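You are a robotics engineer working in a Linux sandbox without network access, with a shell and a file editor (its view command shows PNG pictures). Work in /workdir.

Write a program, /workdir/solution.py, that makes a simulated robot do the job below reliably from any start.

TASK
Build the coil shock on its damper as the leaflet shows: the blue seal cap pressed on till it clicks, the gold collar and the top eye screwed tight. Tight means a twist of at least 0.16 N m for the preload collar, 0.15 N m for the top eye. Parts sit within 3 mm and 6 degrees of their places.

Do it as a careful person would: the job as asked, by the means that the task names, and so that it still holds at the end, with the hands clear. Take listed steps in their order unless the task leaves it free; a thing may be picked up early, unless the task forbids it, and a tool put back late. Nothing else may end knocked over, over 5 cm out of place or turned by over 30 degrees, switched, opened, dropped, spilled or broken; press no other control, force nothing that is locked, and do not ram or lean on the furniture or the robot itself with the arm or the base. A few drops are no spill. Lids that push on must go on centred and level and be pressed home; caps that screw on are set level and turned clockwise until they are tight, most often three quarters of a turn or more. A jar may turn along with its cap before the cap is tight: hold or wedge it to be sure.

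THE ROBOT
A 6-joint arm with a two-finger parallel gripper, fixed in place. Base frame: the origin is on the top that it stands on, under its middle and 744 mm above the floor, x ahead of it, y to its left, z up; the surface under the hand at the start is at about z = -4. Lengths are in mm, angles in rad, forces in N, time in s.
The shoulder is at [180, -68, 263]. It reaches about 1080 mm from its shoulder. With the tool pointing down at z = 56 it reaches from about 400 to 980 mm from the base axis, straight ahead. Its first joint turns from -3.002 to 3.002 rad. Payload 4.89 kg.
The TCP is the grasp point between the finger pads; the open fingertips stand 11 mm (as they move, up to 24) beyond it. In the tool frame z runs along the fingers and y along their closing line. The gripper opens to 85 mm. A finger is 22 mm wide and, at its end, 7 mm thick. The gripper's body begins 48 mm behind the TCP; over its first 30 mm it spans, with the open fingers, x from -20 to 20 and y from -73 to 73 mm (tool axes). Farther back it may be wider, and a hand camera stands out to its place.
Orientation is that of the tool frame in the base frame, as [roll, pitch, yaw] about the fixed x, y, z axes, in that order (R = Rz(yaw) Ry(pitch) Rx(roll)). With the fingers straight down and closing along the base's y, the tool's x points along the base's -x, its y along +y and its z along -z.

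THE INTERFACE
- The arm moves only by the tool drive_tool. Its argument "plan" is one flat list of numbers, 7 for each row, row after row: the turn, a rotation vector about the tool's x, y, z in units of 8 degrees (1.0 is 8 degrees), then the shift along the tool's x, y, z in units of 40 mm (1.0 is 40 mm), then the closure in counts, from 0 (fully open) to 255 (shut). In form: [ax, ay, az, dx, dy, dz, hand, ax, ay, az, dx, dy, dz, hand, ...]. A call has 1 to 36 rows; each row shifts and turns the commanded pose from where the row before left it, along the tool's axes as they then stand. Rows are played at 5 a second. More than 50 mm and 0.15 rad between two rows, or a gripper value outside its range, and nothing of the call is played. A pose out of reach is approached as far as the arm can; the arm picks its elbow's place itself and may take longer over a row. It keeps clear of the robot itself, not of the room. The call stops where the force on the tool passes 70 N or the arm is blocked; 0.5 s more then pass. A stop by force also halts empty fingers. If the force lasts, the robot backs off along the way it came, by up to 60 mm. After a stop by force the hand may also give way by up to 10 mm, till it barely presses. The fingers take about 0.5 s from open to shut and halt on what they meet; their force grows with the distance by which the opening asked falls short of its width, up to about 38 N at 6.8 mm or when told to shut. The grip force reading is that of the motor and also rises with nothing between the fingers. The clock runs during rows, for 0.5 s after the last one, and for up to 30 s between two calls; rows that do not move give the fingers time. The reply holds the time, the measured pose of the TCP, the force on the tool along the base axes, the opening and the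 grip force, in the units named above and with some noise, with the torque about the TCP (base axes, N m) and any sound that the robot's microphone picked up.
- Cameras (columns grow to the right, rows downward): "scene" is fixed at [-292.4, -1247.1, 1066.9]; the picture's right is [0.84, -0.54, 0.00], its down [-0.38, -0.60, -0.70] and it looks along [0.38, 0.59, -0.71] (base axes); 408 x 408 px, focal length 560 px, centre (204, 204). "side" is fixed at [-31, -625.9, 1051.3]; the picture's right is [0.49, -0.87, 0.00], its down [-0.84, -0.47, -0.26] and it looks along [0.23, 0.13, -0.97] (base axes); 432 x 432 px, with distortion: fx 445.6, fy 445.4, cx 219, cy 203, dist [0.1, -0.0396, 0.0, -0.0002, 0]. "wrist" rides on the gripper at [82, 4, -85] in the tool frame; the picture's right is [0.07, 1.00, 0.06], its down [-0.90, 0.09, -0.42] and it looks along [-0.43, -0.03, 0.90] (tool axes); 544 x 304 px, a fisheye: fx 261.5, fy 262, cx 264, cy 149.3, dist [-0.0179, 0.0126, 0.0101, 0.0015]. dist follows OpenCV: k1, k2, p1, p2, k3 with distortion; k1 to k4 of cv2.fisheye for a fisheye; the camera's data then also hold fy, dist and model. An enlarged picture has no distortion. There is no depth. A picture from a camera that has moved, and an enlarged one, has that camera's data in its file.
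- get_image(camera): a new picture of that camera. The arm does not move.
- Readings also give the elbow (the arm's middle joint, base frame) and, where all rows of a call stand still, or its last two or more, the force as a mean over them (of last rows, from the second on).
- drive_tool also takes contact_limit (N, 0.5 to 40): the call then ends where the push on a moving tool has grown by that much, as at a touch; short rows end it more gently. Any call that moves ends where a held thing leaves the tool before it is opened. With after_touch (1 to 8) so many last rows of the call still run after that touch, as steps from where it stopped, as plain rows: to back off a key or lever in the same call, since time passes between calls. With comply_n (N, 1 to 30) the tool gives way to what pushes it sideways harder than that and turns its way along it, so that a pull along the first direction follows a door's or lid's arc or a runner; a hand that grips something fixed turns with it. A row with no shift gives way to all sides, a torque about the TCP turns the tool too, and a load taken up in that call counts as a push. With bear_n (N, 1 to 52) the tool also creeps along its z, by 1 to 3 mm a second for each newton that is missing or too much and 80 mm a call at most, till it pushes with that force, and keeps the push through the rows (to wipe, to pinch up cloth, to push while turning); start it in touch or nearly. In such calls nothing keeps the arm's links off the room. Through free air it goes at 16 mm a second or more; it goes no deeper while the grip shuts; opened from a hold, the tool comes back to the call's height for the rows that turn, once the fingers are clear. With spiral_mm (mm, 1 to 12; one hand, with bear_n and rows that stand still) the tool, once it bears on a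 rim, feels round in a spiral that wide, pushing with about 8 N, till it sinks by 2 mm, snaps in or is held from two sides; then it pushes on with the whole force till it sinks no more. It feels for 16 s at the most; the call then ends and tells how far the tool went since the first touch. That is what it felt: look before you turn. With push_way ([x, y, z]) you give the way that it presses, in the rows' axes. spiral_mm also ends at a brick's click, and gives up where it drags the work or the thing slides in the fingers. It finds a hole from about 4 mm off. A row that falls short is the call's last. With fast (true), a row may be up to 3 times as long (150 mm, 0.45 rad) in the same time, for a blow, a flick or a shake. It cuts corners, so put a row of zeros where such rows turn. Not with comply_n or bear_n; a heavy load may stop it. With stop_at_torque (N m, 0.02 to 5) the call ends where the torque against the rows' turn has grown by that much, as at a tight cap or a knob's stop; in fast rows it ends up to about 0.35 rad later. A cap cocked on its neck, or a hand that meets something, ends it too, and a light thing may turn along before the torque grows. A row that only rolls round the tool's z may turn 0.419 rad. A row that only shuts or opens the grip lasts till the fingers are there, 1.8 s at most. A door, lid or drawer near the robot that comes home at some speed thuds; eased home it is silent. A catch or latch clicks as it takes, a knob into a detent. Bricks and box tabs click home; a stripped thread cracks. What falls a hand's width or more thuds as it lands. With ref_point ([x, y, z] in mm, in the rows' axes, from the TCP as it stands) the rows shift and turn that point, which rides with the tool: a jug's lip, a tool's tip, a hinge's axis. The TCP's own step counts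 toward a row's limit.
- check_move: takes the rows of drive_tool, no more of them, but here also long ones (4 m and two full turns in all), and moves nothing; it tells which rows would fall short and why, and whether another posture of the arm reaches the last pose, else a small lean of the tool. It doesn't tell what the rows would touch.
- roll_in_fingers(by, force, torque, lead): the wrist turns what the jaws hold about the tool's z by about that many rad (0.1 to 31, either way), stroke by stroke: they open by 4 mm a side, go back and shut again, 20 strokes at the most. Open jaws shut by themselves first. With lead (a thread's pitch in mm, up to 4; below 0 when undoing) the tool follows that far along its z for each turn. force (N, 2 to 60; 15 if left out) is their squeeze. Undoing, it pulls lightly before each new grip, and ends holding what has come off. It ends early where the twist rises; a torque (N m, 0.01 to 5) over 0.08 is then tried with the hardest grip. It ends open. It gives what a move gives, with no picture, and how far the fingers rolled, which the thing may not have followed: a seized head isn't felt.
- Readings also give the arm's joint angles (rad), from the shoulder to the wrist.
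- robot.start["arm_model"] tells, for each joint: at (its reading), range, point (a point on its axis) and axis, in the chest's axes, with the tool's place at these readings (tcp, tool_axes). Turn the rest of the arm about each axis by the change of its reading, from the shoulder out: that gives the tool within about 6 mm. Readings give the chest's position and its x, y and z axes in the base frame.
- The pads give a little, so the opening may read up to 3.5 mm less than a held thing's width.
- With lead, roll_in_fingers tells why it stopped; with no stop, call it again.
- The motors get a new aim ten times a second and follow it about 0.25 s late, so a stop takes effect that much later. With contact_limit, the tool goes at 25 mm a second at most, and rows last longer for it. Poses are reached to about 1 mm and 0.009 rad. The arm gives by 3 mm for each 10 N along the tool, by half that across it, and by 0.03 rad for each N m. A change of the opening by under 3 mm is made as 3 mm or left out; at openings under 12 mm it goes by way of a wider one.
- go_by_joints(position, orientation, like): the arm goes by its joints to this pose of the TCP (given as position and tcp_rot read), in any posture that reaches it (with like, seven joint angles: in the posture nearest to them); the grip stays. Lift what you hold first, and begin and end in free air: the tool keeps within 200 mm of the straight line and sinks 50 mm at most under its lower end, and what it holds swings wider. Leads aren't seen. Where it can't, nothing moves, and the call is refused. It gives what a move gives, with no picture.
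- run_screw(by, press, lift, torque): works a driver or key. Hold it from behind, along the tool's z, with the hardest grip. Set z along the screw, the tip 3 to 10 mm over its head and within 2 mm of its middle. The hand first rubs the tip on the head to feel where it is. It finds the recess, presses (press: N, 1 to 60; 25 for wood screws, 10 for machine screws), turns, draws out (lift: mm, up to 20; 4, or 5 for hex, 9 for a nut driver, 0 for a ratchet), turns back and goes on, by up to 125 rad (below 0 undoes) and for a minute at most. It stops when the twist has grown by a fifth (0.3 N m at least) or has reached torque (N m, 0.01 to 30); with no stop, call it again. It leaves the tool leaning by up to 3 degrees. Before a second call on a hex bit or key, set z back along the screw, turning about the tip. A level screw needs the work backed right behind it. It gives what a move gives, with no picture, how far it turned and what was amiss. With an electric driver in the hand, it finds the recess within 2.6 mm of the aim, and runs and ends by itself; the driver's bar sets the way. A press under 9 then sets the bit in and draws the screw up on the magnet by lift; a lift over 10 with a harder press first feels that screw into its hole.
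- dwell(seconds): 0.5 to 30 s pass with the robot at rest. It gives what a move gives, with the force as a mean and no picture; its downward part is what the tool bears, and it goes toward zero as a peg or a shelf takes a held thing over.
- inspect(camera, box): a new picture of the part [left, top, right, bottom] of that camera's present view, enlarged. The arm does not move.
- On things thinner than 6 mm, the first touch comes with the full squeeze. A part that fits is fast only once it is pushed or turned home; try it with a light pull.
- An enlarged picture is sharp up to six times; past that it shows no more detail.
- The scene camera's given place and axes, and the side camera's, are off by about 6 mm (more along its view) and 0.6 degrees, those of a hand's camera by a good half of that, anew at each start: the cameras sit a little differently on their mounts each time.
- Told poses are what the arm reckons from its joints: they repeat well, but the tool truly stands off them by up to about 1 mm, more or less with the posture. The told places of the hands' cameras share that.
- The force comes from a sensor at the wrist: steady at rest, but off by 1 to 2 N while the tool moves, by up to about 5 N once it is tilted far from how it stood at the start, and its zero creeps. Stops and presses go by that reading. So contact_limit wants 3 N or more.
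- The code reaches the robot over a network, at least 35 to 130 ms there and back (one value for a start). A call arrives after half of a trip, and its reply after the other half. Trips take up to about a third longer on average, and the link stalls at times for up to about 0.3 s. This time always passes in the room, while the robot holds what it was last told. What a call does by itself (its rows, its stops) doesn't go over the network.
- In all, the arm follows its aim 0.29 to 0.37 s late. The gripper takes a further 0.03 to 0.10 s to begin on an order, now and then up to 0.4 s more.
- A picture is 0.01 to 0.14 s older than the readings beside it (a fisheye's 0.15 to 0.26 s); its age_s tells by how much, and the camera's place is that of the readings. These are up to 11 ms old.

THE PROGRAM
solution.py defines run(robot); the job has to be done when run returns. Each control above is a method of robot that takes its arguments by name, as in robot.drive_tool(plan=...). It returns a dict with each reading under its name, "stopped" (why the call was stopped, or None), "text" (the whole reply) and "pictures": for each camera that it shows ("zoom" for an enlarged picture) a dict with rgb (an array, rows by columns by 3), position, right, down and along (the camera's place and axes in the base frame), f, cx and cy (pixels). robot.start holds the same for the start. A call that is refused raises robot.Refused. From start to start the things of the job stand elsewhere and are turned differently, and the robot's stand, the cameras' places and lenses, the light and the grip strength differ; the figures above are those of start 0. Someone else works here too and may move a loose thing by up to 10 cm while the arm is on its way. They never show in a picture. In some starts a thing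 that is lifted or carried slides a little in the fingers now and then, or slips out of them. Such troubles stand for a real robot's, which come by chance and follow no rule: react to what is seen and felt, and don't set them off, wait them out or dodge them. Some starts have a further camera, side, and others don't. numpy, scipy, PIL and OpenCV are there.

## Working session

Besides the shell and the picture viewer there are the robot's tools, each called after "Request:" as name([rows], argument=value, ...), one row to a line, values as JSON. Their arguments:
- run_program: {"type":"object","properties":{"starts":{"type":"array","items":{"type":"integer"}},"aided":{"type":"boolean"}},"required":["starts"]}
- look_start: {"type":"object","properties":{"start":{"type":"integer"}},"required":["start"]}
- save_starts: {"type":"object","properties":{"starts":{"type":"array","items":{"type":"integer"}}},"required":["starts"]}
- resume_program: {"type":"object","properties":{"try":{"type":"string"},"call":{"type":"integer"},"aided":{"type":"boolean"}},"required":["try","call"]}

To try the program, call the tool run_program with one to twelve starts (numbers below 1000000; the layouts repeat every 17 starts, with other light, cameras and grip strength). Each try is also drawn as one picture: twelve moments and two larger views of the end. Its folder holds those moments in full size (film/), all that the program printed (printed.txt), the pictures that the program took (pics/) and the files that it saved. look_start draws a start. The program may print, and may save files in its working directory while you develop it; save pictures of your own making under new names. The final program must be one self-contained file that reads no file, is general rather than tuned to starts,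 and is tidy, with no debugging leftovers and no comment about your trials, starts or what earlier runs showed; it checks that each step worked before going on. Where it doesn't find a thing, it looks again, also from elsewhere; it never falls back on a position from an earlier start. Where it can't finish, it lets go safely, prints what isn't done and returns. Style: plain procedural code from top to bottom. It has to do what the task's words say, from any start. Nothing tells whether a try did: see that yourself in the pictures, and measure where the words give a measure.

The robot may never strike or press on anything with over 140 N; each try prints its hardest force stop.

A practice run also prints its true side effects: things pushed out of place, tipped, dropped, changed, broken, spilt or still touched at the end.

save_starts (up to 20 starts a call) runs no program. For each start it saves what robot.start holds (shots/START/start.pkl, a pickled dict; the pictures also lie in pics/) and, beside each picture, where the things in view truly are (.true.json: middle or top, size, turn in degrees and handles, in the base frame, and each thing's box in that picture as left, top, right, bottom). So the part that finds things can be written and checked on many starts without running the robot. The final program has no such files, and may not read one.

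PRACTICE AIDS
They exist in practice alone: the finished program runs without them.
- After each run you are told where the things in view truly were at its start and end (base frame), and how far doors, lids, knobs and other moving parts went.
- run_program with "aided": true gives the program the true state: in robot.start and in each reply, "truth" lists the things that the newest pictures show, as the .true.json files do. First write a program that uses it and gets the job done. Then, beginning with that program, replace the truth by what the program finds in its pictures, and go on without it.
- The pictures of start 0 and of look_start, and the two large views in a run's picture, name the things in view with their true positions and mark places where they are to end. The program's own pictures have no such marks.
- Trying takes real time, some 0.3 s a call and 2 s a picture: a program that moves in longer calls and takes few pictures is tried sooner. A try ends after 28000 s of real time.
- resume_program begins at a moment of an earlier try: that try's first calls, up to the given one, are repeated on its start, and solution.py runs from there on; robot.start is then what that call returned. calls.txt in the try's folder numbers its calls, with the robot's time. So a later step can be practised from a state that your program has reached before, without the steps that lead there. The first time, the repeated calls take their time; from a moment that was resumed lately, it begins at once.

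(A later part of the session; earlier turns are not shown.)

```bash
cd /workdir && ls dev && wc -l dev/p*.py && cat dev/mk.sh dev/L.sh && cat dev/p0_head.py dev/p1_arm.py
```

```text
L.sh
base0.py
ed.py
lib.py
m1.py
m2.py
m3.py
m4.py
m5.py
m6.py
mk.sh
mont.py
p0_head.py
p1_arm.py
p2_cam.py
p3_fit.py
p4_survey.py
p5_measure.py
p5_z_search.py
p6_pick.py
p7_build.py
t_a.py
t_b.py
t_collect.py
t_common.py
t_fine.py
t_log.py
truth.py
v1.py
v10.py
v2.py
v3.py
v4.py
v5.py
v6.py
v7.py
v8.py
v9.py
  130 dev/p0_head.py
  244 dev/p1_arm.py
   95 dev/p2_cam.py
  166 dev/p3_fit.py
  110 dev/p4_survey.py
  194 dev/p5_measure.py
  122 dev/p5_z_search.py
  166 dev/p6_pick.py
  285 dev/p7_build.py
 1512 total
#!/bin/sh
cd /workdir; cat dev/p[0-9]_*.py "$@" > solution.py; python3 -c "import ast;ast.parse(open('/workdir/solution.py').read())"; wc -l solution.py
#!/bin/sh
# usage: L.sh run from to
sed -n "${2:-1},${3:-\$}p" /workdir/runs/$1/log.txt | grep -v " is \| mark \| fit \|{$\|force on the tool changed\|torque grew" | sed 's/\[ */[/g;s/  */ /g;s/-0\.0\([],]\)/0\1/g;s/\.0\([],]\)/\1/g;s/the tool went since the first touch/went/' | awk '/twist_felt/{printf "%s ",$NF;next}{print}' | cut -c1-${W:-170}
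"""Builds the coil shock on its damper, part by part, in the leaflet's order.

Lengths are in mm, angles in rad, forces in N. Sizes of the work are nominal
and are multiplied by the scale that is measured on the damper.
"""
from itertools import product
from types import SimpleNamespace

import cv2
import numpy as np
from scipy.ndimage import uniform_filter1d
from scipy.spatial.transform import Rotation

UP = np.array([0.0, 0.0, 1.0])
DEG = np.pi / 180
ROD_TOP, HEAD_TOP, BOARD, EYE_WIDTH = 185.0, 109.5, 9.0, 14.9
OPEN_BY, HOVER = 13.0, 50.0
LEAFLET_WIDTH = 420.0
PLATE_LOW, PLATE_HIGH = np.array([-125, -240, -1000]), np.array([155, 120, 100])
MAST = [-82, -178, 45, 1000]
AREAS = [((-330, -120, 120, 330), (-120, 110)), ((440, 220, 0, -220, -440), (-260, -20, 200))]
SOFT = ["unseen", "stand", "clutter", "pegs"]


class Stuck(Exception):
    """A step that cannot be done as things stand."""


class Dropped(Stuck):
    """The part has left the fingers."""


# ---------------------------------------------------------------- geometry

def unit(v):
    return v / np.linalg.norm(v, axis=-1, keepdims=True)


def wrap(angle):
    return (angle + np.pi) % (2 * np.pi) - np.pi


def turn(rotvec):
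    return Rotation.from_rotvec(rotvec).as_matrix()


def level(heading):
    return np.array([np.cos(heading), np.sin(heading), 0.0])


def hand_axes(heading, lean):
    """Tool axes with the fingers leaning from straight down toward the heading, camera on top."""
    x = np.cos(lean) * level(heading) + np.sin(lean) * UP
    z = np.sin(lean) * level(heading) - np.cos(lean) * UP
    return np.stack([x, np.cross(z, x), z], 1)


# ---------------------------------------------------------------- the work

def lathe(*tubes):
    """A shape of tubes round its z axis, each as (bore radius, lower radius, upper radius, from z, to z)."""
    return SimpleNamespace(pieces=[(tubes, np.zeros(3), np.eye(3))] if tubes else [], coil=None, lines=[])


def coil_shape():
    shape = lathe()
    shape.coil = (20.85, 2.8, [-3.5, -2.66, 2.66, 3.5], [-37.5, -33.0, 33.0, 37.5])
    return shape


def eye_shape():
    shape = lathe((4.4, 10.2, 10.2, -23.1, -12.3))
    shape.pieces.append(([(5.95, 12.25, 12.25, -7.1, 7.1), (4.5, 5.95, 5.95, -7.45, 7.45)],
                         np.zeros(3), turn([0, np.pi / 2, 0])))
    return shape


def describe(name, colour, shape, radius, ends, hold, leans, rest, ledges, reversible=False):
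    """ends: lowest and highest z. hold: radius and z at which the pads take it. leans: the hand's leans
    against its axis in degrees, best first. rest: height of its origin on the finished shock.
    ledges: heights on the damper at which its lower end may catch. proud: how far above its rest it
    sits till it is screwed or pressed home. squeeze: by how much the fingers are shut past its width."""
    return SimpleNamespace(name=name, colour=colour, shape=shape, radius=radius, ends=ends, hold=hold,
                           leans=np.array(leans) * DEG, rest=rest, ledges=ledges, reversible=reversible,
                           size=np.hypot(radius, ends[0]), proud=0.0, pitch=0.0, squeeze=9.0)


# Ranges of hue in degrees, saturation and brightness.
STEEL, BLACK = [(-60, 300), (0, 0.3), (0.2, 1)], [(-60, 300), (0, 1), (0, 0.27)]
RED, ORANGE = [(-25, 15), (0.35, 1), (0.12, 1)], [(8, 32), (0.65, 1), (0.25, 1)]
YELLOW, BLUE = [(30, 65), (0.5, 1), (0.25, 1)], [(195, 260), (0.2, 1), (0.1, 1)]
GREEN = [(70, 195), (0.1, 1), (0.1, 1)]

DEEP, SHALLOW = (54, 47, 40, 34), (22, 12, 32, 54, 44, 0)
PARTS = [
    describe("preload collar", YELLOW, lathe((15.04, 24.45, 24.45, -5.4, 5.4)),
             24.7, (-5.4, 5.4), (24.5, 0), (58, 63), 72.7, [102], True),
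    describe("thrust washer", STEEL, lathe((14.27, 23.6, 23.6, -1, 1)),
             23.8, (-1, 1), (23, 0), DEEP, 79.1, [102], True),
    describe("spring seat", STEEL, lathe((14.3, 23.75, 23.75, -4.4, -1.5), (14.3, 17, 17, -1.5, 4.4)),
             23.8, (-4.4, 4.4), (16.5, 1.7), DEEP, 84.5, [102]),
    describe("seal cap", BLUE, lathe((11.1, 13.7, 13.7, -4.95, 1.5), (5.4, 13.7, 13.7, 1.5, 4.95)),
             13.9, (-4.95, 4.95), (13.4, 0.5), DEEP, 108.3, [185, 157]),
    describe("bump washer", STEEL, lathe((5.6, 12.15, 12.15, -1, 1)),
             12.4, (-1, 1), (12, 0), DEEP, 114.3, [185, 163.6], True),
    describe("bump stop", ORANGE,
             lathe((5.26, 12.6, 12.8, -8.9, -3.5), (5.26, 12.8, 11, -3.5, 1), (5.26, 11.55, 10.45, 1, 8.9)),
             13, (-8.9, 8.9), (12.5, 0), DEEP, 124.3, [185, 163.6]),
    describe("dust sleeve", BLACK, lathe((14.7, 16.9, 16.9, -30.7, 30.7)),
             17, (-30.7, 30.7), (16.5, 15), SHALLOW, 119.3, [132, 113.5], True),
    describe("coil spring", YELLOW, coil_shape(),
             24, (-40.4, 40.4), (23.5, 20), SHALLOW, 123.3, [150], True),
    describe("spring retainer", STEEL, lathe((13, 17, 17, -4.4, 0.8), (4.48, 23.6, 23.6, 0.8, 4.4)),
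             23.8, (-4.4, 4.4), (23, 2.6), SHALLOW, 163.3, [185]),
    describe("rebound ring", RED, lathe((4.28, 13.66, 13.66, -4.4, 4.4)),
             13.9, (-4.4, 4.4), (13.6, 0.5), SHALLOW, 172.3, [185], True),
    describe("top eye", BLACK, eye_shape(),
             12.4, (-23.1, 12.3), (12.3, 0), (60, 70, 50, 80, 90, -50, -40, -60), 199.8, []),
]
COLLAR, THRUST_WASHER, SEAT, CAP, BUMP_WASHER, BUMP_STOP, SLEEVE, SPRING, RETAINER, RING, EYE = PARTS
# tight is the twist in N m that a part has to withstand: what is asked for, and a margin for the sensor.
COLLAR.proud, COLLAR.pitch, COLLAR.tight = 7.8, 1.5, 0.31
EYE.proud, EYE.pitch, EYE.tight = 5.0, 1.25, 0.24
CAP.proud, BUMP_STOP.squeeze = 3.0, 3.5

TIP_TUBES = [(0, 3.95, 3.02, 183.3, ROD_TOP), (0, 3.95, 3.95, 163.6, 183.3)]
ROD_TIP = lathe(*TIP_TUBES)
DAMPER = lathe(*TIP_TUBES, (0, 4.95, 4.95, HEAD_TOP, 163.6), (0, 10.95, 9.85, 107.8, HEAD_TOP),
               (0, 10.95, 10.95, 103.6, 107.8), (0, 13.9, 12.55, 101.4, 103.6), (0, 13.9, 13.9, 74, 101.4))


# ---------------------------------------------------------------- the arm and the room it needs

def read_arm(start):
    """Link lengths and offsets of the arm, from its model."""
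    model = start["arm_model"]
    at = np.array(model["point"]) + start["chest position"]
    axis = np.array(model["axis"])
    tcp = np.array(model["tcp"]) + start["chest position"]
    side = (at - at[0]) @ axis[1]
    flat = at - np.outer(side, axis[1])
    return SimpleNamespace(
        base=at[0], side=side[5], elbow_side=side[3],
        upper=np.linalg.norm(flat[3] - flat[1]), fore=np.linalg.norm(flat[4] - flat[3]),
        wrist=(at[5] - at[6]) @ axis[5], tool=(tcp - at[5]) @ axis[6])


def inward(job, point):
    """Heading from a point toward the arm's base."""
    way = job.arm.base - point
    return np.arctan2(way[1], way[0])


def arm_balls(arm, p, R):
    """Balls (x, y, z, radius) that cover the links at a tool pose; None if it is out of reach."""
    centre = p - arm.tool * R[:, 2]
    out = centre - arm.base
    if np.hypot(*out[:2]) < arm.side + 60:
        return None
    swing = np.arctan2(out[1], out[0]) - np.arcsin(arm.side / np.hypot(*out[:2]))
    hinge = level(swing + np.pi / 2)
    across = np.cross(hinge, R[:, 2])
    if np.linalg.norm(across) < 0.25 or unit(across) @ R[:, 0] < np.cos(2.95):
        return None
    knuckle = centre + arm.wrist * unit(across)
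    span = knuckle - arm.side * hinge - arm.base
    reach = np.linalg.norm(span)
    if not 140 < reach < arm.upper + arm.fore - 12:
        return None
    bend = np.arccos((arm.upper ** 2 + reach ** 2 - arm.fore ** 2) / (2 * arm.upper * reach))
    elbow = arm.base + turn(-bend * hinge) @ span * arm.upper / reach + arm.elbow_side * hinge
    end = arm.base + span + arm.elbow_side * hinge
    links = [(elbow, end, 48, 10), (end - 20 * hinge, knuckle, 52, 4), (knuckle, centre, 52, 3),
             (centre - 15 * R[:, 2], p - 140 * R[:, 2], 46, 4)]
    return np.vstack([np.linspace([*a, r], [*b, r], n) for a, b, r, n in links])


def tip_reach(gap):
    """How far the fingertips stand beyond the TCP: the fingers swing on links."""
    return np.sqrt(57.0 ** 2 - (gap / 2 - 5.5) ** 2) - 32.7


def hand_balls(job, gap):
    """Balls (x, y, z, radius) in the tool frame that cover fingers, body and camera."""
    tip, half = tip_reach(gap), gap / 2
    balls = [[0, 0, z, 40] for z in (-95, -120)]
    for s in (-1, 1):
        balls += [[x, s * (half + y * (7 + back / 5)), tip - back, 0]
                  for x in (-11, -4, 4, 11) for y in (0, 1) for back in (0, 7, 15, 25, 37)]
        for x in (-8, 8):
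            balls += list(np.linspace([x, s * (half + 10), tip - 50, 11], [x, s * (54 + gap / 12), -68, 13], 3))
        balls += [[0, s * 18, -68, 22], [0, s * 45, -90, 20]]
    camera = job.mount["position"] - 14 * job.mount["along"]
    return np.vstack([balls, [*camera, 24], np.linspace([*camera, 14], [35, 0, -125, 14], 4)])


def from_plate(points):
    """Distances of points from the plate that carries the arm and its camera mast."""
    return np.linalg.norm(points - np.clip(points, PLATE_LOW, PLATE_HIGH), axis=-1)


def clearance(job, balls, skip=()):
    """Least distance of the balls from the arm's plate, the leaflet and the upright cylinders round things."""
    xy, z, radius = balls[:, :2], balls[:, 2], balls[:, 3]
    posts = np.array([MAST] + [post for name, group in job.posts.items() if name not in skip for post in group])
    aside = np.linalg.norm(xy[:, None] - posts[:, :2], axis=2) - posts[:, 2]
    above = z[:, None] - posts[:, 3]
    apart = np.hypot(np.maximum(aside, 0), np.maximum(above, 0)) + np.minimum(np.maximum(aside, above), 0)
    least = (np.minimum(apart.min(1), from_plate(balls[:, :3]) - 10) - radius).min()
    if job.leaflet:
        foot, back = job.leaflet
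        ahead, height = (foot - xy) @ back, z - job.table
        beside = np.abs((xy - foot) @ [-back[1], back[0]]) - LEAFLET_WIDTH / 2
        apart = np.maximum.reduce([0.87 * ahead + 0.5 * height, beside, height - 275])
        least = min(least, (np.minimum(apart, ahead + 200) - radius).min() - 12)
    return least


def room(job, p, R, gap, skip=()):
    """Clearance of the arm, the hand and its load at a pose; below zero where it cannot stand."""
    links = arm_balls(job.arm, p, R)
    if links is None:
        return -np.inf
    hand = np.vstack([hand_balls(job, gap), *job.load])
    hand[:, :3] = p + hand[:, :3] @ R.T
    balls = np.vstack([links, hand])
    bulky = balls[:len(balls) - len(job.load)]
    bulky = bulky[bulky[:, 3] > 0]
    return min(clearance(job, balls, skip), (bulky[:, 2] - bulky[:, 3]).min() - job.table - 12)


# ---------------------------------------------------------------- moving

def note(job, reply):
    job.reply = reply
    job.p = np.array(reply["position"], float)
    job.R = Rotation.from_euler("xyz", reply["tcp_rot"]).as_matrix()
    job.gap = reply["finger_gap"]
    return reply


def plan_through(job, poses):
    """The flat list of rows that leads from the present pose through the poses."""
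    plan, p0, R0 = [], job.p, job.R
    for p, R in poses:
        plan += [*Rotation.from_matrix(R0.T @ R).as_rotvec() / (8 * DEG), *(p - p0) @ R0 / 40, job.closure]
        p0, R0 = p, R
    return [float(v) for v in plan]


def play(job, poses, **options):
    """Drives through the poses; true if the tool was not stopped on the way."""
    for i in range(0, len(poses), 36):
        reply = note(job, job.robot.drive_tool(plan=plan_through(job, poses[i:i + 36]), **options))
        if job.load and "left the tool" in str(reply["stopped"]):
            raise Dropped("the part left the fingers")
        if reply["stopped"] or "out of reach" in reply["text"]:
            return False
    return True


def line(p0, p1, R, step):
    count = max(1, int(np.ceil(np.linalg.norm(p1 - p0) / step)))
    return [(p, R) for p in np.linspace(p0, p1, count + 1)[1:]]


def to_polar(job, p, R):
    """Bearing and distance from the base, height, and heading, roll and lean against that bearing."""
    out = p - job.arm.base
    bearing = np.arctan2(out[1], out[0])
    heading, roll, lean = Rotation.from_matrix(R @ np.diag([1, -1, -1])).as_euler("ZXY")
    return np.array([bearing, np.hypot(*out[:2]), p[2], wrap(heading - bearing - np.pi), roll, -lean])


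def from_polar(job, polar):
    bearing, distance, z, heading, roll, lean = polar
    p = job.arm.base * [1, 1, 0] + distance * level(bearing) + z * UP
    R = Rotation.from_euler("ZXY", [heading + bearing + np.pi, roll, -lean]).as_matrix()
    return p, R @ np.diag([1, -1, -1])


def sweep(job, stations):
    """Poses, one row apart, through stations in polar form."""
    poses = []
    for a, b in zip(stations, stations[1:]):
        d = b - a
        length = np.linalg.norm([d[0] * max(a[1], b[1]), d[1], d[2]])
        angle = np.linalg.norm([d[0] + d[3], d[4], d[5]])
        count = int(np.ceil(max(length / 35, angle / 0.115) - 0.01))
        poses += [from_polar(job, polar) for polar in np.linspace(a, b, count + 1)[1:]]
    return poses


def shortfall(job, poses):
    """What the robot says keeps it from following the poses; empty if nothing does."""
    picks = np.unique(np.linspace(0, len(poses) - 1, 36).round().astype(int))
    try:
        return job.robot.check_move(plan=plan_through(job, [poses[i] for i in picks])).get("would fall short", "")
    except job.robot.Refused as refusal:
        return str(refusal)


def find_route(job, p, R, then=()):
    """A free way to a pose, from which the poses `then` are in reach too; None if there is none."""
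    a, b = to_polar(job, job.p, job.R), to_polar(job, p, R)
    here, there = room(job, job.p, job.R, job.gap), room(job, p, R, job.gap)
    if not np.isfinite(there):
        return None
    need = min(15, there - 2, here - 2 if np.isfinite(here) else 0)
    routes = [[a, b]]
    for height in job.table + np.array([130, 240, 330]):
        over = [np.r_[s[:2], max(s[2], height), s[3:]] for s in (a, b)]
        routes += [[a, *over, b], [a, np.r_[b[0], a[1:]], over[1], b], [a, over[0], np.r_[a[0], over[1][1:]], over[1], b]]
    for lift, height in ((60, 250), (120, 260), (0, 260), (120, 340), (220, 340)):
        top = job.table + height
        over = [np.r_[s[:2], max(s[2], min(s[2] + lift, top)), s[3:]] for s in (a, b)]
        hubs = [np.r_[s[0], 580, top, s[3], 0, np.clip(s[5], 0, 0.35)] for s in (a, b)]
        routes += [[a, over[0], *hubs, over[1], b], [a, over[0], hubs[1], over[1], b]]
    for stations in routes:
        poses = sweep(job, stations) or [(p, R)]
        if all(room(job, *pose, job.gap) >= need for pose in poses):
            trouble = shortfall(job, poses + list(then))
            if not trouble:
                return poses
            if "no clear posture" in trouble:
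                break
    return None


def go_to(job, p, R, then=()):
    """Travels to a pose; false, with nothing moved, if there is no way."""
    route = find_route(job, p, R, then)
    if route and not play(job, route + route[-1:]):
        raise Stuck("the arm was stopped on its way")
    return bool(route)


def set_gap(job, gap):
    job.closure = float(np.clip(255 - 3.0 * gap, 0, 255))
    play(job, [(job.p, job.R)] * 2)


def shift(job, by, step=20, **options):
    """Moves the tool straight by a vector; true if it went all the way."""
    return play(job, line(job.p, job.p + by, job.R, step), **options)


def rise(job, height):
    """Goes straight up till the tool is at least a height above the table."""
    if job.p[2] < job.table + height:
        shift(job, (job.table + height - job.p[2]) * UP, 30)


def trim(job, point, target, R):
    """Brings a point of the tool frame onto a target by short steps, as the joints stick a little."""
    for attempt in range(6):
        miss = target - job.p - job.R @ point
        twist = Rotation.from_matrix(R @ job.R.T).as_rotvec()
        if np.hypot(*miss[:2]) < 0.25 + 0.05 * attempt and abs(miss[2]) < 0.8 and np.linalg.norm(twist) < 0.012:
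            return
        gain = 1.0 if np.linalg.norm(miss) > 1.5 else 0.6
        twist *= np.linalg.norm(twist) > 0.008
        count = int(max(np.linalg.norm(miss) / 20, np.linalg.norm(twist) / 0.1)) + 1
        axes = [turn(twist * k / count) @ job.R for k in range(1, count + 1)]
        poses = [(target - miss + gain * miss * (k + 1) / count - A @ point, A) for k, A in enumerate(axes)]
        if not play(job, poses + poses[-1:]):
            raise Stuck("the hand was stopped while lining up")


def feel(job):
    """Mean force and torque on the tool at rest."""
    reply = note(job, job.robot.dwell(seconds=0.5))
    return np.array(reply["force"]), np.array(reply["torque"])
```

```bash
cd /workdir && cat dev/p2_cam.py dev/p3_fit.py dev/p4_survey.py
```

```text
# ---------------------------------------------------------------- cameras

def project(pic, points):
    """Pixel places of points."""
    v = points - pic["position"]
    x, y, z = v @ pic["right"], v @ pic["down"], v @ pic["along"]
    if pic.get("model") == "fisheye":
        r = np.hypot(x, y) + 1e-9
        t = np.arctan2(r, z)
        gain = t * np.polyval([*pic["dist"][::-1], 1], t * t) / r
    else:
        z = np.maximum(z, 1e-3)
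        k1, k2 = pic.get("dist", [0, 0])[:2]
        gain = np.polyval([k2, k1, 1], np.minimum((x * x + y * y) / z ** 2, 1.2)) / z
    return np.stack([pic["cx"] + pic["f"] * x * gain, pic["cy"] + pic.get("fy", pic["f"]) * y * gain], -1)


def camera_axes(camera):
    return np.stack([camera["right"], camera["down"], camera["along"]], 1)


def carried(camera, p, R):
    """The camera's data after a turn R and a shift p."""
    return {**camera, "position": p + R @ camera["position"], **{k: R @ camera[k] for k in ("right", "down", "along")}}


def picture(job, point=None, half=None):
    """A picture from the hand's camera, enlarged to `half` mm round the point if that is given."""
    camera = carried(job.mount, job.p, job.R)
    if point is None:
        pic = job.robot.get_image(camera="wrist")["pictures"]["wrist"]
    else:
        size = np.array(camera["rgb"].shape[1::-1])
        reach = camera["f"] * np.arctan(half / np.linalg.norm(point - camera["position"]))
        reach = int(np.clip(reach, size[0] / 12, size[1] / 2))
        u, v = np.clip(project(camera, point), reach, size - reach).astype(int).tolist()
        pic = job.robot.inspect(camera="wrist", box=[u - reach, v - reach, u + reach, v + reach])["pictures"]["zoom"]
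    job.R = camera_axes(pic) @ camera_axes(job.told_mount).T
    job.R = Rotation.from_matrix(job.R).as_matrix()
    job.p = pic["position"] - job.R @ job.told_mount["position"]
    camera = carried(job.mount, job.p, job.R)
    return {**pic, **{k: camera[k] for k in ("position", "right", "down", "along")}, "hand": (job.p, job.R, job.gap)}


def look(job, point, half, distance, slant, avoid=(), skip=()):
    """Goes where the camera sees a point at a slant from above, from a side not in `avoid`, and takes a picture."""
    now = to_polar(job, job.p, job.R)[3]
    choices = []
    for farther, flatter, heading, sign in product((0, 60, 140), (0, 0.25, 0.5), np.arange(-150, 151, 30) * DEG, (-1, 1)):
        angle = sign * (slant + flatter)
        R = hand_axes(inward(job, point) + heading, max(angle + 14 * DEG, 0))
        ray = np.sin(angle) * level(inward(job, point) + heading) - np.cos(angle) * UP
        same = sum(max(0, unit(ray[:2]) @ unit(point[:2] - pic["position"][:2])) for pic in avoid)
        sight = np.linspace([*(point - 25 * ray), 20], [*(point - distance * ray), 5], 12)
        blocked = half < 100 and clearance(job, sight, [*skip, "unseen"]) < 0
        cost = abs(heading - now) + 0.5 * abs(heading) + farther / 30 + 10 * flatter + 6 * same + 10 * blocked - sign
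        if angle > -35 * DEG:
            choices.append((cost, point - (distance + farther) * ray - R @ job.mount["position"], R))
    for _, p, R in sorted(choices, key=lambda choice: choice[0]):
        if room(job, p, R, job.gap) > 25 and go_to(job, p, R):
            return picture(job, point, half)
    return None


def grid(centre, half, step):
    """Places on a level square round a centre."""
    ticks = np.arange(-half, half, step)
    return centre + np.stack([*np.meshgrid(ticks, ticks), np.zeros((len(ticks),) * 2)], -1)


def sample(pic, image, places):
    """The values that an image, laid out like the picture, has at places; zero outside it."""
    pixels = np.float32(project(pic, places)).reshape(-1, places.shape[-2], 2)
    return cv2.remap(image, pixels, None, cv2.INTER_LINEAR).reshape(places.shape[:-1] + image.shape[2:])


def coloured(rgb, colour):
    """Which pixels have a colour."""
    hsv = cv2.cvtColor(cv2.GaussianBlur(np.float32(rgb) / 256, None, 0.8), cv2.COLOR_RGB2HSV)
    hsv[..., 0] = (hsv[..., 0] + 60) % 360 - 60
    low, high = np.transpose(colour)
    return ((hsv >= low) & (hsv <= high)).all(2)


def standing_out(job, pic):
    """Which pixels of an enlarged picture are unlike nearly all those on a circle of 55 mm round them."""
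    if "odd" not in pic:
        red, green, blue = cv2.split(np.log(cv2.GaussianBlur(np.float32(pic["rgb"]), None, 0.8) + 12))
        tone = np.dstack([red - green, blue - green, 0.35 * green])
        radius = 55 * pic["f"] * pic["along"][2] / (job.table - pic["position"][2])
        around = [cv2.warpAffine(tone, np.c_[np.eye(2), radius * level(k * np.pi / 8)[:2]], tone.shape[1::-1],
                                 borderMode=cv2.BORDER_REPLICATE) for k in range(16)]
        pic["odd"] = sum(np.linalg.norm(tone - other, axis=2) < 0.15 for other in around) < 3
    return pic["odd"]

# ---------------------------------------------------------------- fitting shapes to edges

def nearest_edges(pic):
    """For each of eight directions and each pixel, the nearest edge pixel that faces that way."""
    if "edges" not in pic:
        image = cv2.GaussianBlur((pic["rgb"].astype(np.float32) / 255 + 0.03) ** 0.6, None, 1.4)
        dx, dy = (cv2.Sobel(image, cv2.CV_32F, *order) * 4000 for order in ((1, 0), (0, 1)))
        strongest = np.hypot(dx, dy).argmax(2)[..., None]
        dx, dy = (np.take_along_axis(d, strongest, 2)[..., 0] for d in (dx, dy))
        grain = max(np.percentile(np.hypot(dx, dy), 40), 40)
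        edges = cv2.Canny(dx.astype(np.int16), dy.astype(np.int16), 2.4 * grain, 4 * grain, L2gradient=True) > 0
        facing = np.arctan2(dy, dx)
        maps = []
        for k in range(8):
            mask = edges & (np.abs(np.cos(facing - k * np.pi / 8)) > np.cos(24 * DEG))
            mask[0, 0] = True
            labels = cv2.distanceTransformWithLabels(np.uint8(~mask), cv2.DIST_L2, 5, labelType=cv2.DIST_LABEL_PIXEL)[1]
            maps.append(np.argwhere(mask).astype(np.int16)[:, ::-1][labels - 1])
        pic["edges"] = np.array(maps)
    return pic["edges"]


def edge_offsets(pic, pixels, normals):
    """Steps from pixels to the nearest edges that face along their normals."""
    maps = nearest_edges(pic)
    k = np.round(np.arctan2(normals[:, 1], normals[:, 0]) * 8 / np.pi).astype(int) % 8
    at = np.clip(np.round(pixels), 0, np.array(maps.shape[2:0:-1]) - 1).astype(int)
    return maps[k, at[..., 1], at[..., 0]] - pixels


def trace(pic, points, tangents):
    """Pixels of points on an outline, its normals there, and which of them lie in the picture."""
    pixels = project(pic, points)
    ahead = project(pic, points + 0.1 * tangents) - pixels + 1e-9
    shown = ((pixels > 2) & (pixels < np.array(pic["rgb"].shape[1::-1]) - 3)).all(1)
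    return pixels, unit(ahead[:, ::-1] * [1, -1]), shown


def inside(shape, points):
    """Which points lie in the material of a shape."""
    hit = np.zeros(points.shape[:-1], bool)
    for tubes, origin, axes in shape.pieces:
        x, y, z = np.moveaxis((points - origin) @ axes, -1, 0)
        r = np.hypot(x, y)
        for bore, low, high, z0, z1 in tubes:
            hit |= (r > bore + 0.05) & (r < low + (high - low) * (z - z0) / (z1 - z0) - 0.05) & (z > z0) & (z < z1)
    if shape.coil:
        radius, wire, turns, heights = shape.coil
        x, y, z = np.moveaxis(points, -1, 0)
        phase = np.arctan2(y, x) / (2 * np.pi)
        nearest = phase + np.round(np.interp(z, heights, turns) - phase)
        off = z - np.interp(nearest, turns, heights, np.inf, np.inf)
        hit |= np.hypot(np.hypot(x, y) - radius, off) < wire - 0.2
    return hit


def hidden(shape, points, eye):
    """Which points a shape hides from a place, all in the shape's frame."""
    rays = points[:, None] + unit(eye - points)[:, None] * np.r_[0.3, 0.8, 1.5:24:1, 25:90:2][:, None]
    return inside(shape, rays).any(1)


def outline(shape, eye):
    """Points and tangents on the edges of a shape that can be seen from a place, all in the shape's frame."""
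    curves = [np.linspace([*a, *unit(b - a)], [*b, *unit(b - a)], 20) for a, b in np.array(shape.lines)]
    for tubes, origin, axes in shape.pieces:
        x, y, _ = (eye - origin) @ axes
        bores = [(tube[0], z) for tube in tubes for z in tube[3:] if tube[0] > 0]
        rims = {rim for _, low, high, z0, z1 in tubes for rim in ((low, z0), (high, z1))}
        own = []
        for radius, z in sorted(rims | {rim for rim in bores if bores.count(rim) == 1}):
            a = np.linspace(0, 2 * np.pi, int(24 + 2 * radius), endpoint=False)
            own.append(np.stack([radius * np.cos(a), radius * np.sin(a), z + 0 * a, -np.sin(a), np.cos(a), 0 * a], 1))
        for _, low, high, z0, z1 in tubes:
            for side in (-1, 1) if np.hypot(x, y) > 1.5 * low else ():
                out = level(np.arctan2(y, x) + side * np.arccos(low / np.hypot(x, y)))
                a, b = low * out + z0 * UP, high * out + z1 * UP
                count = int((z1 - z0) / 2 * np.hypot(x, y) / np.linalg.norm(eye - origin))
                own.append(np.linspace([*a, *unit(b - a)], [*b, *unit(b - a)], count + 2)[1:-1])
        own = np.vstack(own)
        curves.append(np.hstack([origin + own[:, :3] @ axes.T, own[:, 3:] @ axes.T]))
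    if shape.coil:
        radius, wire, turns, heights = shape.coil
        a = 2 * np.pi * np.linspace(turns[0], turns[-1], 240)
        core = np.stack([radius * np.cos(a), radius * np.sin(a), np.interp(a / (2 * np.pi), turns, heights)], 1)
        along = unit(np.gradient(core, axis=0))
        curves += [np.hstack([core + side * wire * unit(np.cross(along, eye - core)), along]) for side in (-1, 1)]
    points, tangents = np.hsplit(np.vstack(curves), 2)
    seen = ~hidden(shape, points, eye)
    return points[seen], tangents[seen]


def behind_fingers(pic, points):
    """Which points the fingers hide in a picture from the hand."""
    if "hand" not in pic:
        return np.zeros(len(points), bool)
    p, R, gap = pic["hand"]
    rays = np.linspace(points, pic["position"], 80)
    x, y, z = np.moveaxis((rays - p) @ R, -1, 0)
    back, out = tip_reach(gap) - z, np.abs(y) - gap / 2
    return ((np.abs(x) < 12) & (back > -1) & (out > -0.7) & (out < 9 + back / 3)).any(0)


def seen_outline(pic, shape, centre, axes, scale):
    """The outline of a placed shape, less what the fingers and the picture's upright `covers` hide."""
    points, tangents = outline(shape, (pic["position"] - centre) @ axes / scale)
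    points, tangents = centre + scale * points @ axes.T, tangents @ axes.T
    free = ~behind_fingers(pic, points)
    for cover, origin in pic.get("covers", ()):
        free &= ~hidden(cover, (points - origin) / scale, (pic["position"] - origin) / scale)
    return points[free], tangents[free]


def edge_step(views, pivot, freedom, blur):
    """One least-squares step that moves outlines onto edges about `blur` pixels away at most.

    views holds (picture, points, tangents). freedom is the expected size of the step's shift (3),
    turn (3) and growth (1) about the pivot. Gives the step and the share of points that have an edge.
    """
    rows, wanted, matches = [np.eye(7)], [np.zeros(7)], [[0.0]]
    for pic, points, tangents in views:
        pixels, normals, shown = trace(pic, points, tangents)
        offsets = edge_offsets(pic, pixels, normals)
        match = np.exp(-(offsets ** 2).sum(1) / (2 * blur ** 2)) * shown
        ways = [*np.eye(3), *(np.cross(axis, points - pivot) for axis in np.eye(3)), points - pivot]
        slopes = np.stack([((project(pic, points + 1e-3 * way) - pixels) * normals).sum(1) for way in ways], 1) * 1e3
        weight = np.sqrt(match) / blur
        rows.append(slopes * freedom * weight[:, None])
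        wanted.append((offsets * normals).sum(1) * weight)
        matches.append(match[shown])
    step = np.linalg.lstsq(np.vstack(rows), np.concatenate(wanted), rcond=None)[0] * freedom
    return step, np.concatenate(matches).mean()


def fit(pics, shape, centre, axes, scale, freedom, blur=10):
    """Moves a shape from a first guess till its outline lies on the pictures' edges."""
    for blur in np.r_[np.geomspace(blur, 1.8, 9), 1.8, 1.8]:
        views = [(pic, *seen_outline(pic, shape, centre, axes, scale)) for pic in pics]
        step, score = edge_step(views, centre, np.array(freedom), blur)
        centre, axes, scale = centre + step[:3], turn(step[3:6]) @ axes, scale * (1 + step[6])
    return SimpleNamespace(centre=centre, axes=axes, scale=scale, score=score)


def scan(pic, shape, centre, axes, scale, reach, ways):
    """The best of a grid of places up to `reach` mm from a guess along two ways, and its score."""
    points, tangents = seen_outline(pic, shape, centre, axes, scale)
    if len(points) < 10:
        return 0.0, centre
    points, tangents = (v[::len(v) // 90 + 1] for v in (points, tangents))
    normals = trace(pic, points, tangents)[1]
    gain = pic["f"] / np.median((points - pic["position"]) @ pic["along"])
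    ticks = np.linspace(-reach, reach, 25 if reach > 1 else 1 if reach == 0 else 5)
    shifts = np.stack(np.meshgrid(ticks, ticks), -1).reshape(-1, 2) @ ways
    offsets = edge_offsets(pic, project(pic, points + shifts[:, None]), normals)
    scores = np.exp(-(offsets ** 2).sum(2) / (2 * max(gain * reach / 14, 2.5) ** 2)).mean(1)
    return scores.max(), centre + shifts[scores.argmax()]


def locate(pics, shape, guesses, scale, reach, freedom, keep=4):
    """The best fit from the most promising of several guesses (centre, axes), searched in the first picture."""
    ways = camera_axes(pics[0]).T[:2] if freedom[2] else np.eye(3)[:2]
    starts = sorted(((*scan(pics[0], shape, centre, axes, scale, reach, ways), axes) for centre, axes in guesses),
                    key=lambda start: -start[0])
    return max((fit(pics, shape, centre, axes, scale, freedom) for _, centre, axes in starts[:keep]),
               key=lambda found: found.score)


# ---------------------------------------------------------------- finding the damper and the leaflet

def whiteness(pics):
    """From -1 to 1 for each pixel of the pictures: how much it looks like paper."""
    papers = [cv2.morphologyEx(pic["rgb"].min(2), cv2.MORPH_CLOSE, np.ones((5, 5))) for pic in pics]
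    white = max(np.percentile(paper, 98) for paper in papers)
    return [np.float32(np.clip((paper / white - 0.66) * 5, -1, 1)) for paper in papers]


def green_spots(job, pic):
    """Places in a picture that may be the damper's green stand, as (doubt, place)."""
    places = grid(job.arm.base * [1, 1, 0] + (job.table + 12) * UP, 1000, 4)
    hue, saturation, value = cv2.split(cv2.cvtColor(sample(pic, np.float32(pic["rgb"]) / 255, places), cv2.COLOR_RGB2HSV))
    on_paper = sample(pic, whiteness([pic])[0], places) > 0.7
    spots = []
    for least_hue, least_saturation in ((95, 0.16), (65, 0.08)):
        green = np.uint8((hue > least_hue) & (hue < 185) & (saturation > least_saturation) & (value > 0.1))
        green = cv2.morphologyEx(green, cv2.MORPH_OPEN, np.ones((3, 3)))
        count, labels = cv2.connectedComponents(cv2.morphologyEx(green, cv2.MORPH_CLOSE, np.ones((11, 11))))
        for label in range(1, count):
            blob = labels == label
            (u, v), sides, _ = cv2.minAreaRect(np.argwhere(blob)[:, ::-1])
            border = (cv2.dilate(np.uint8(blob), np.ones((15, 15))) > 0) & ~blob
            doubt = np.abs(np.log(4 * (np.sort(sides) + 1) / [98, 128])).sum() + on_paper[border].mean()
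            doubt += max(0, np.median(hue[blob]) - 160) / 20
            if doubt < 1.3:
                spots.append((doubt, places[int(v), int(u)] - 12 * UP))
    return spots


def overview(job, point, headings):
    """Wide pictures from high above a point, or from as near to that as the arm gets."""
    out = (point - job.arm.base) * [1, 1, 0]
    place = point - out + unit(out) * np.clip(np.linalg.norm(out), 420, 700)
    place[2] = job.table + 460
    pics = []
    for heading in headings:
        R = hand_axes(inward(job, point) + heading * DEG, 22 * DEG)
        if go_to(job, place - R @ job.mount["position"], R):
            pics.append(picture(job))
    return pics


def find_leaflet(job, pics):
    """The middle of the leaflet's lower edge and the way that it leans: a straight step from table to paper."""
    heading, distance, along = np.meshgrid(np.arange(0, 360, 2) * DEG, np.arange(110, 420, 5.0), np.arange(-420, 421, 20.0),
                                           indexing="ij")
    x, y = distance * np.cos(heading) - along * np.sin(heading), distance * np.sin(heading) + along * np.cos(heading)
    places = job.damper + np.stack([x, y, 0 * x], -1)
    votes = [np.select([coloured(pic["rgb"], GREEN), pic["rgb"].max(2) < 50], [1, 0], white).astype(np.float32)
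             for pic, white in zip(pics, whiteness(pics))]
    paper = np.clip(sum(sample(pic, vote, places) for pic, vote in zip(pics, votes)), -1, 1)
    step = np.minimum(np.minimum(paper[:, 9:-7], paper[:, 16:] + 1), -np.maximum(paper[:, 7:-9], paper[:, :-16]))
    score = uniform_filter1d(np.maximum(step, 0), int(LEAFLET_WIDTH / 20), mode="constant")
    i, j, _ = np.unravel_index(score.argmax(), score.shape)
    k = (score[i, j] + uniform_filter1d(paper[i, j + 9:j + 12].max(0), int(LEAFLET_WIDTH / 20), mode="constant")).argmax()
    return (places[i, j + 8, k, :2], level(heading[i, j, k])[:2]) if score.max() > 0.25 else None


def measure_damper(job, near):
    """Foot and scale of the damper from pictures taken round it; None if it is not there."""
    pics, rays, scale = [], [], 1.03
    for heading in inward(job, near) + np.array([0, 65, -65, 115, -115]) * DEG:
        R = hand_axes(heading, 60 * DEG)
        if len(pics) == 3 or not go_to(job, near + 190 * UP - 100 * level(heading), R):
            continue
        if job.mount is job.told_mount:
            calibrate_camera(job)
        pic = picture(job, near + 140 * UP, 70)
        guesses = [(near + depth * unit(near + 140 * UP - pic["position"]), np.eye(3)) for depth in range(-30, 31, 10)]
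        found = locate([pic], DAMPER, guesses, scale, 24, [3, 3, 3, 0, 0, 0, 0])
        if found.score > 0.5:
            pics.append(pic)
            rays.append(found.centre - pic["position"])
    if len(pics) < 2:
        return None
    rows = np.vstack([np.c_[np.eye(3), -ray] for ray in rays])
    *foot, stretch = np.linalg.lstsq(rows, np.concatenate([pic["position"] for pic in pics]), rcond=None)[0]
    found = fit(pics, DAMPER, np.array(foot), np.eye(3), scale * stretch, [2, 2, 2, 0, 0, 0, 0.02])
    return found if found.score > 0.4 else None


def find_stand(job, near):
    """Looks down on a place; gives the middle of the stand that is close to it, or None, and the pictures."""
    rise(job, 300)
    pics = overview(job, near, (-60, 0, 60))
    spots = [spot for pic in pics for spot in green_spots(job, pic) if np.linalg.norm(spot[1] - near) < 200]
    return min(spots, key=lambda spot: spot[0])[1] if spots else None, pics


def find_damper(job):
    """Finds the damper and the leaflet, and with the damper the table's height and the work's scale."""
    spots = sorted((spot for pic in job.robot.start["pictures"].values() for spot in green_spots(job, pic)),
                   key=lambda spot: spot[0])
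    around = [job.arm.base * [1, 1, 0] + 550 * level(bearing * DEG) for bearing in range(-90, 91, 30)]
    job.posts["unseen"] = [[0, 0, 2000, job.table + 100]]
    for guess in [place for _, place in spots[:5]] + around:
        near, pics = find_stand(job, guess)
        if near is None:
            continue
        mark_damper(job, near)
        job.leaflet = find_leaflet(job, pics) or find_leaflet(job, pics + overview(job, near, (120, -120)))
        found = job.leaflet and measure_damper(job, near)
        if found:
            job.scale, job.table = found.scale, found.centre[2]
            mark_damper(job, found.centre)
            return
    raise Stuck("the damper was not found")
```

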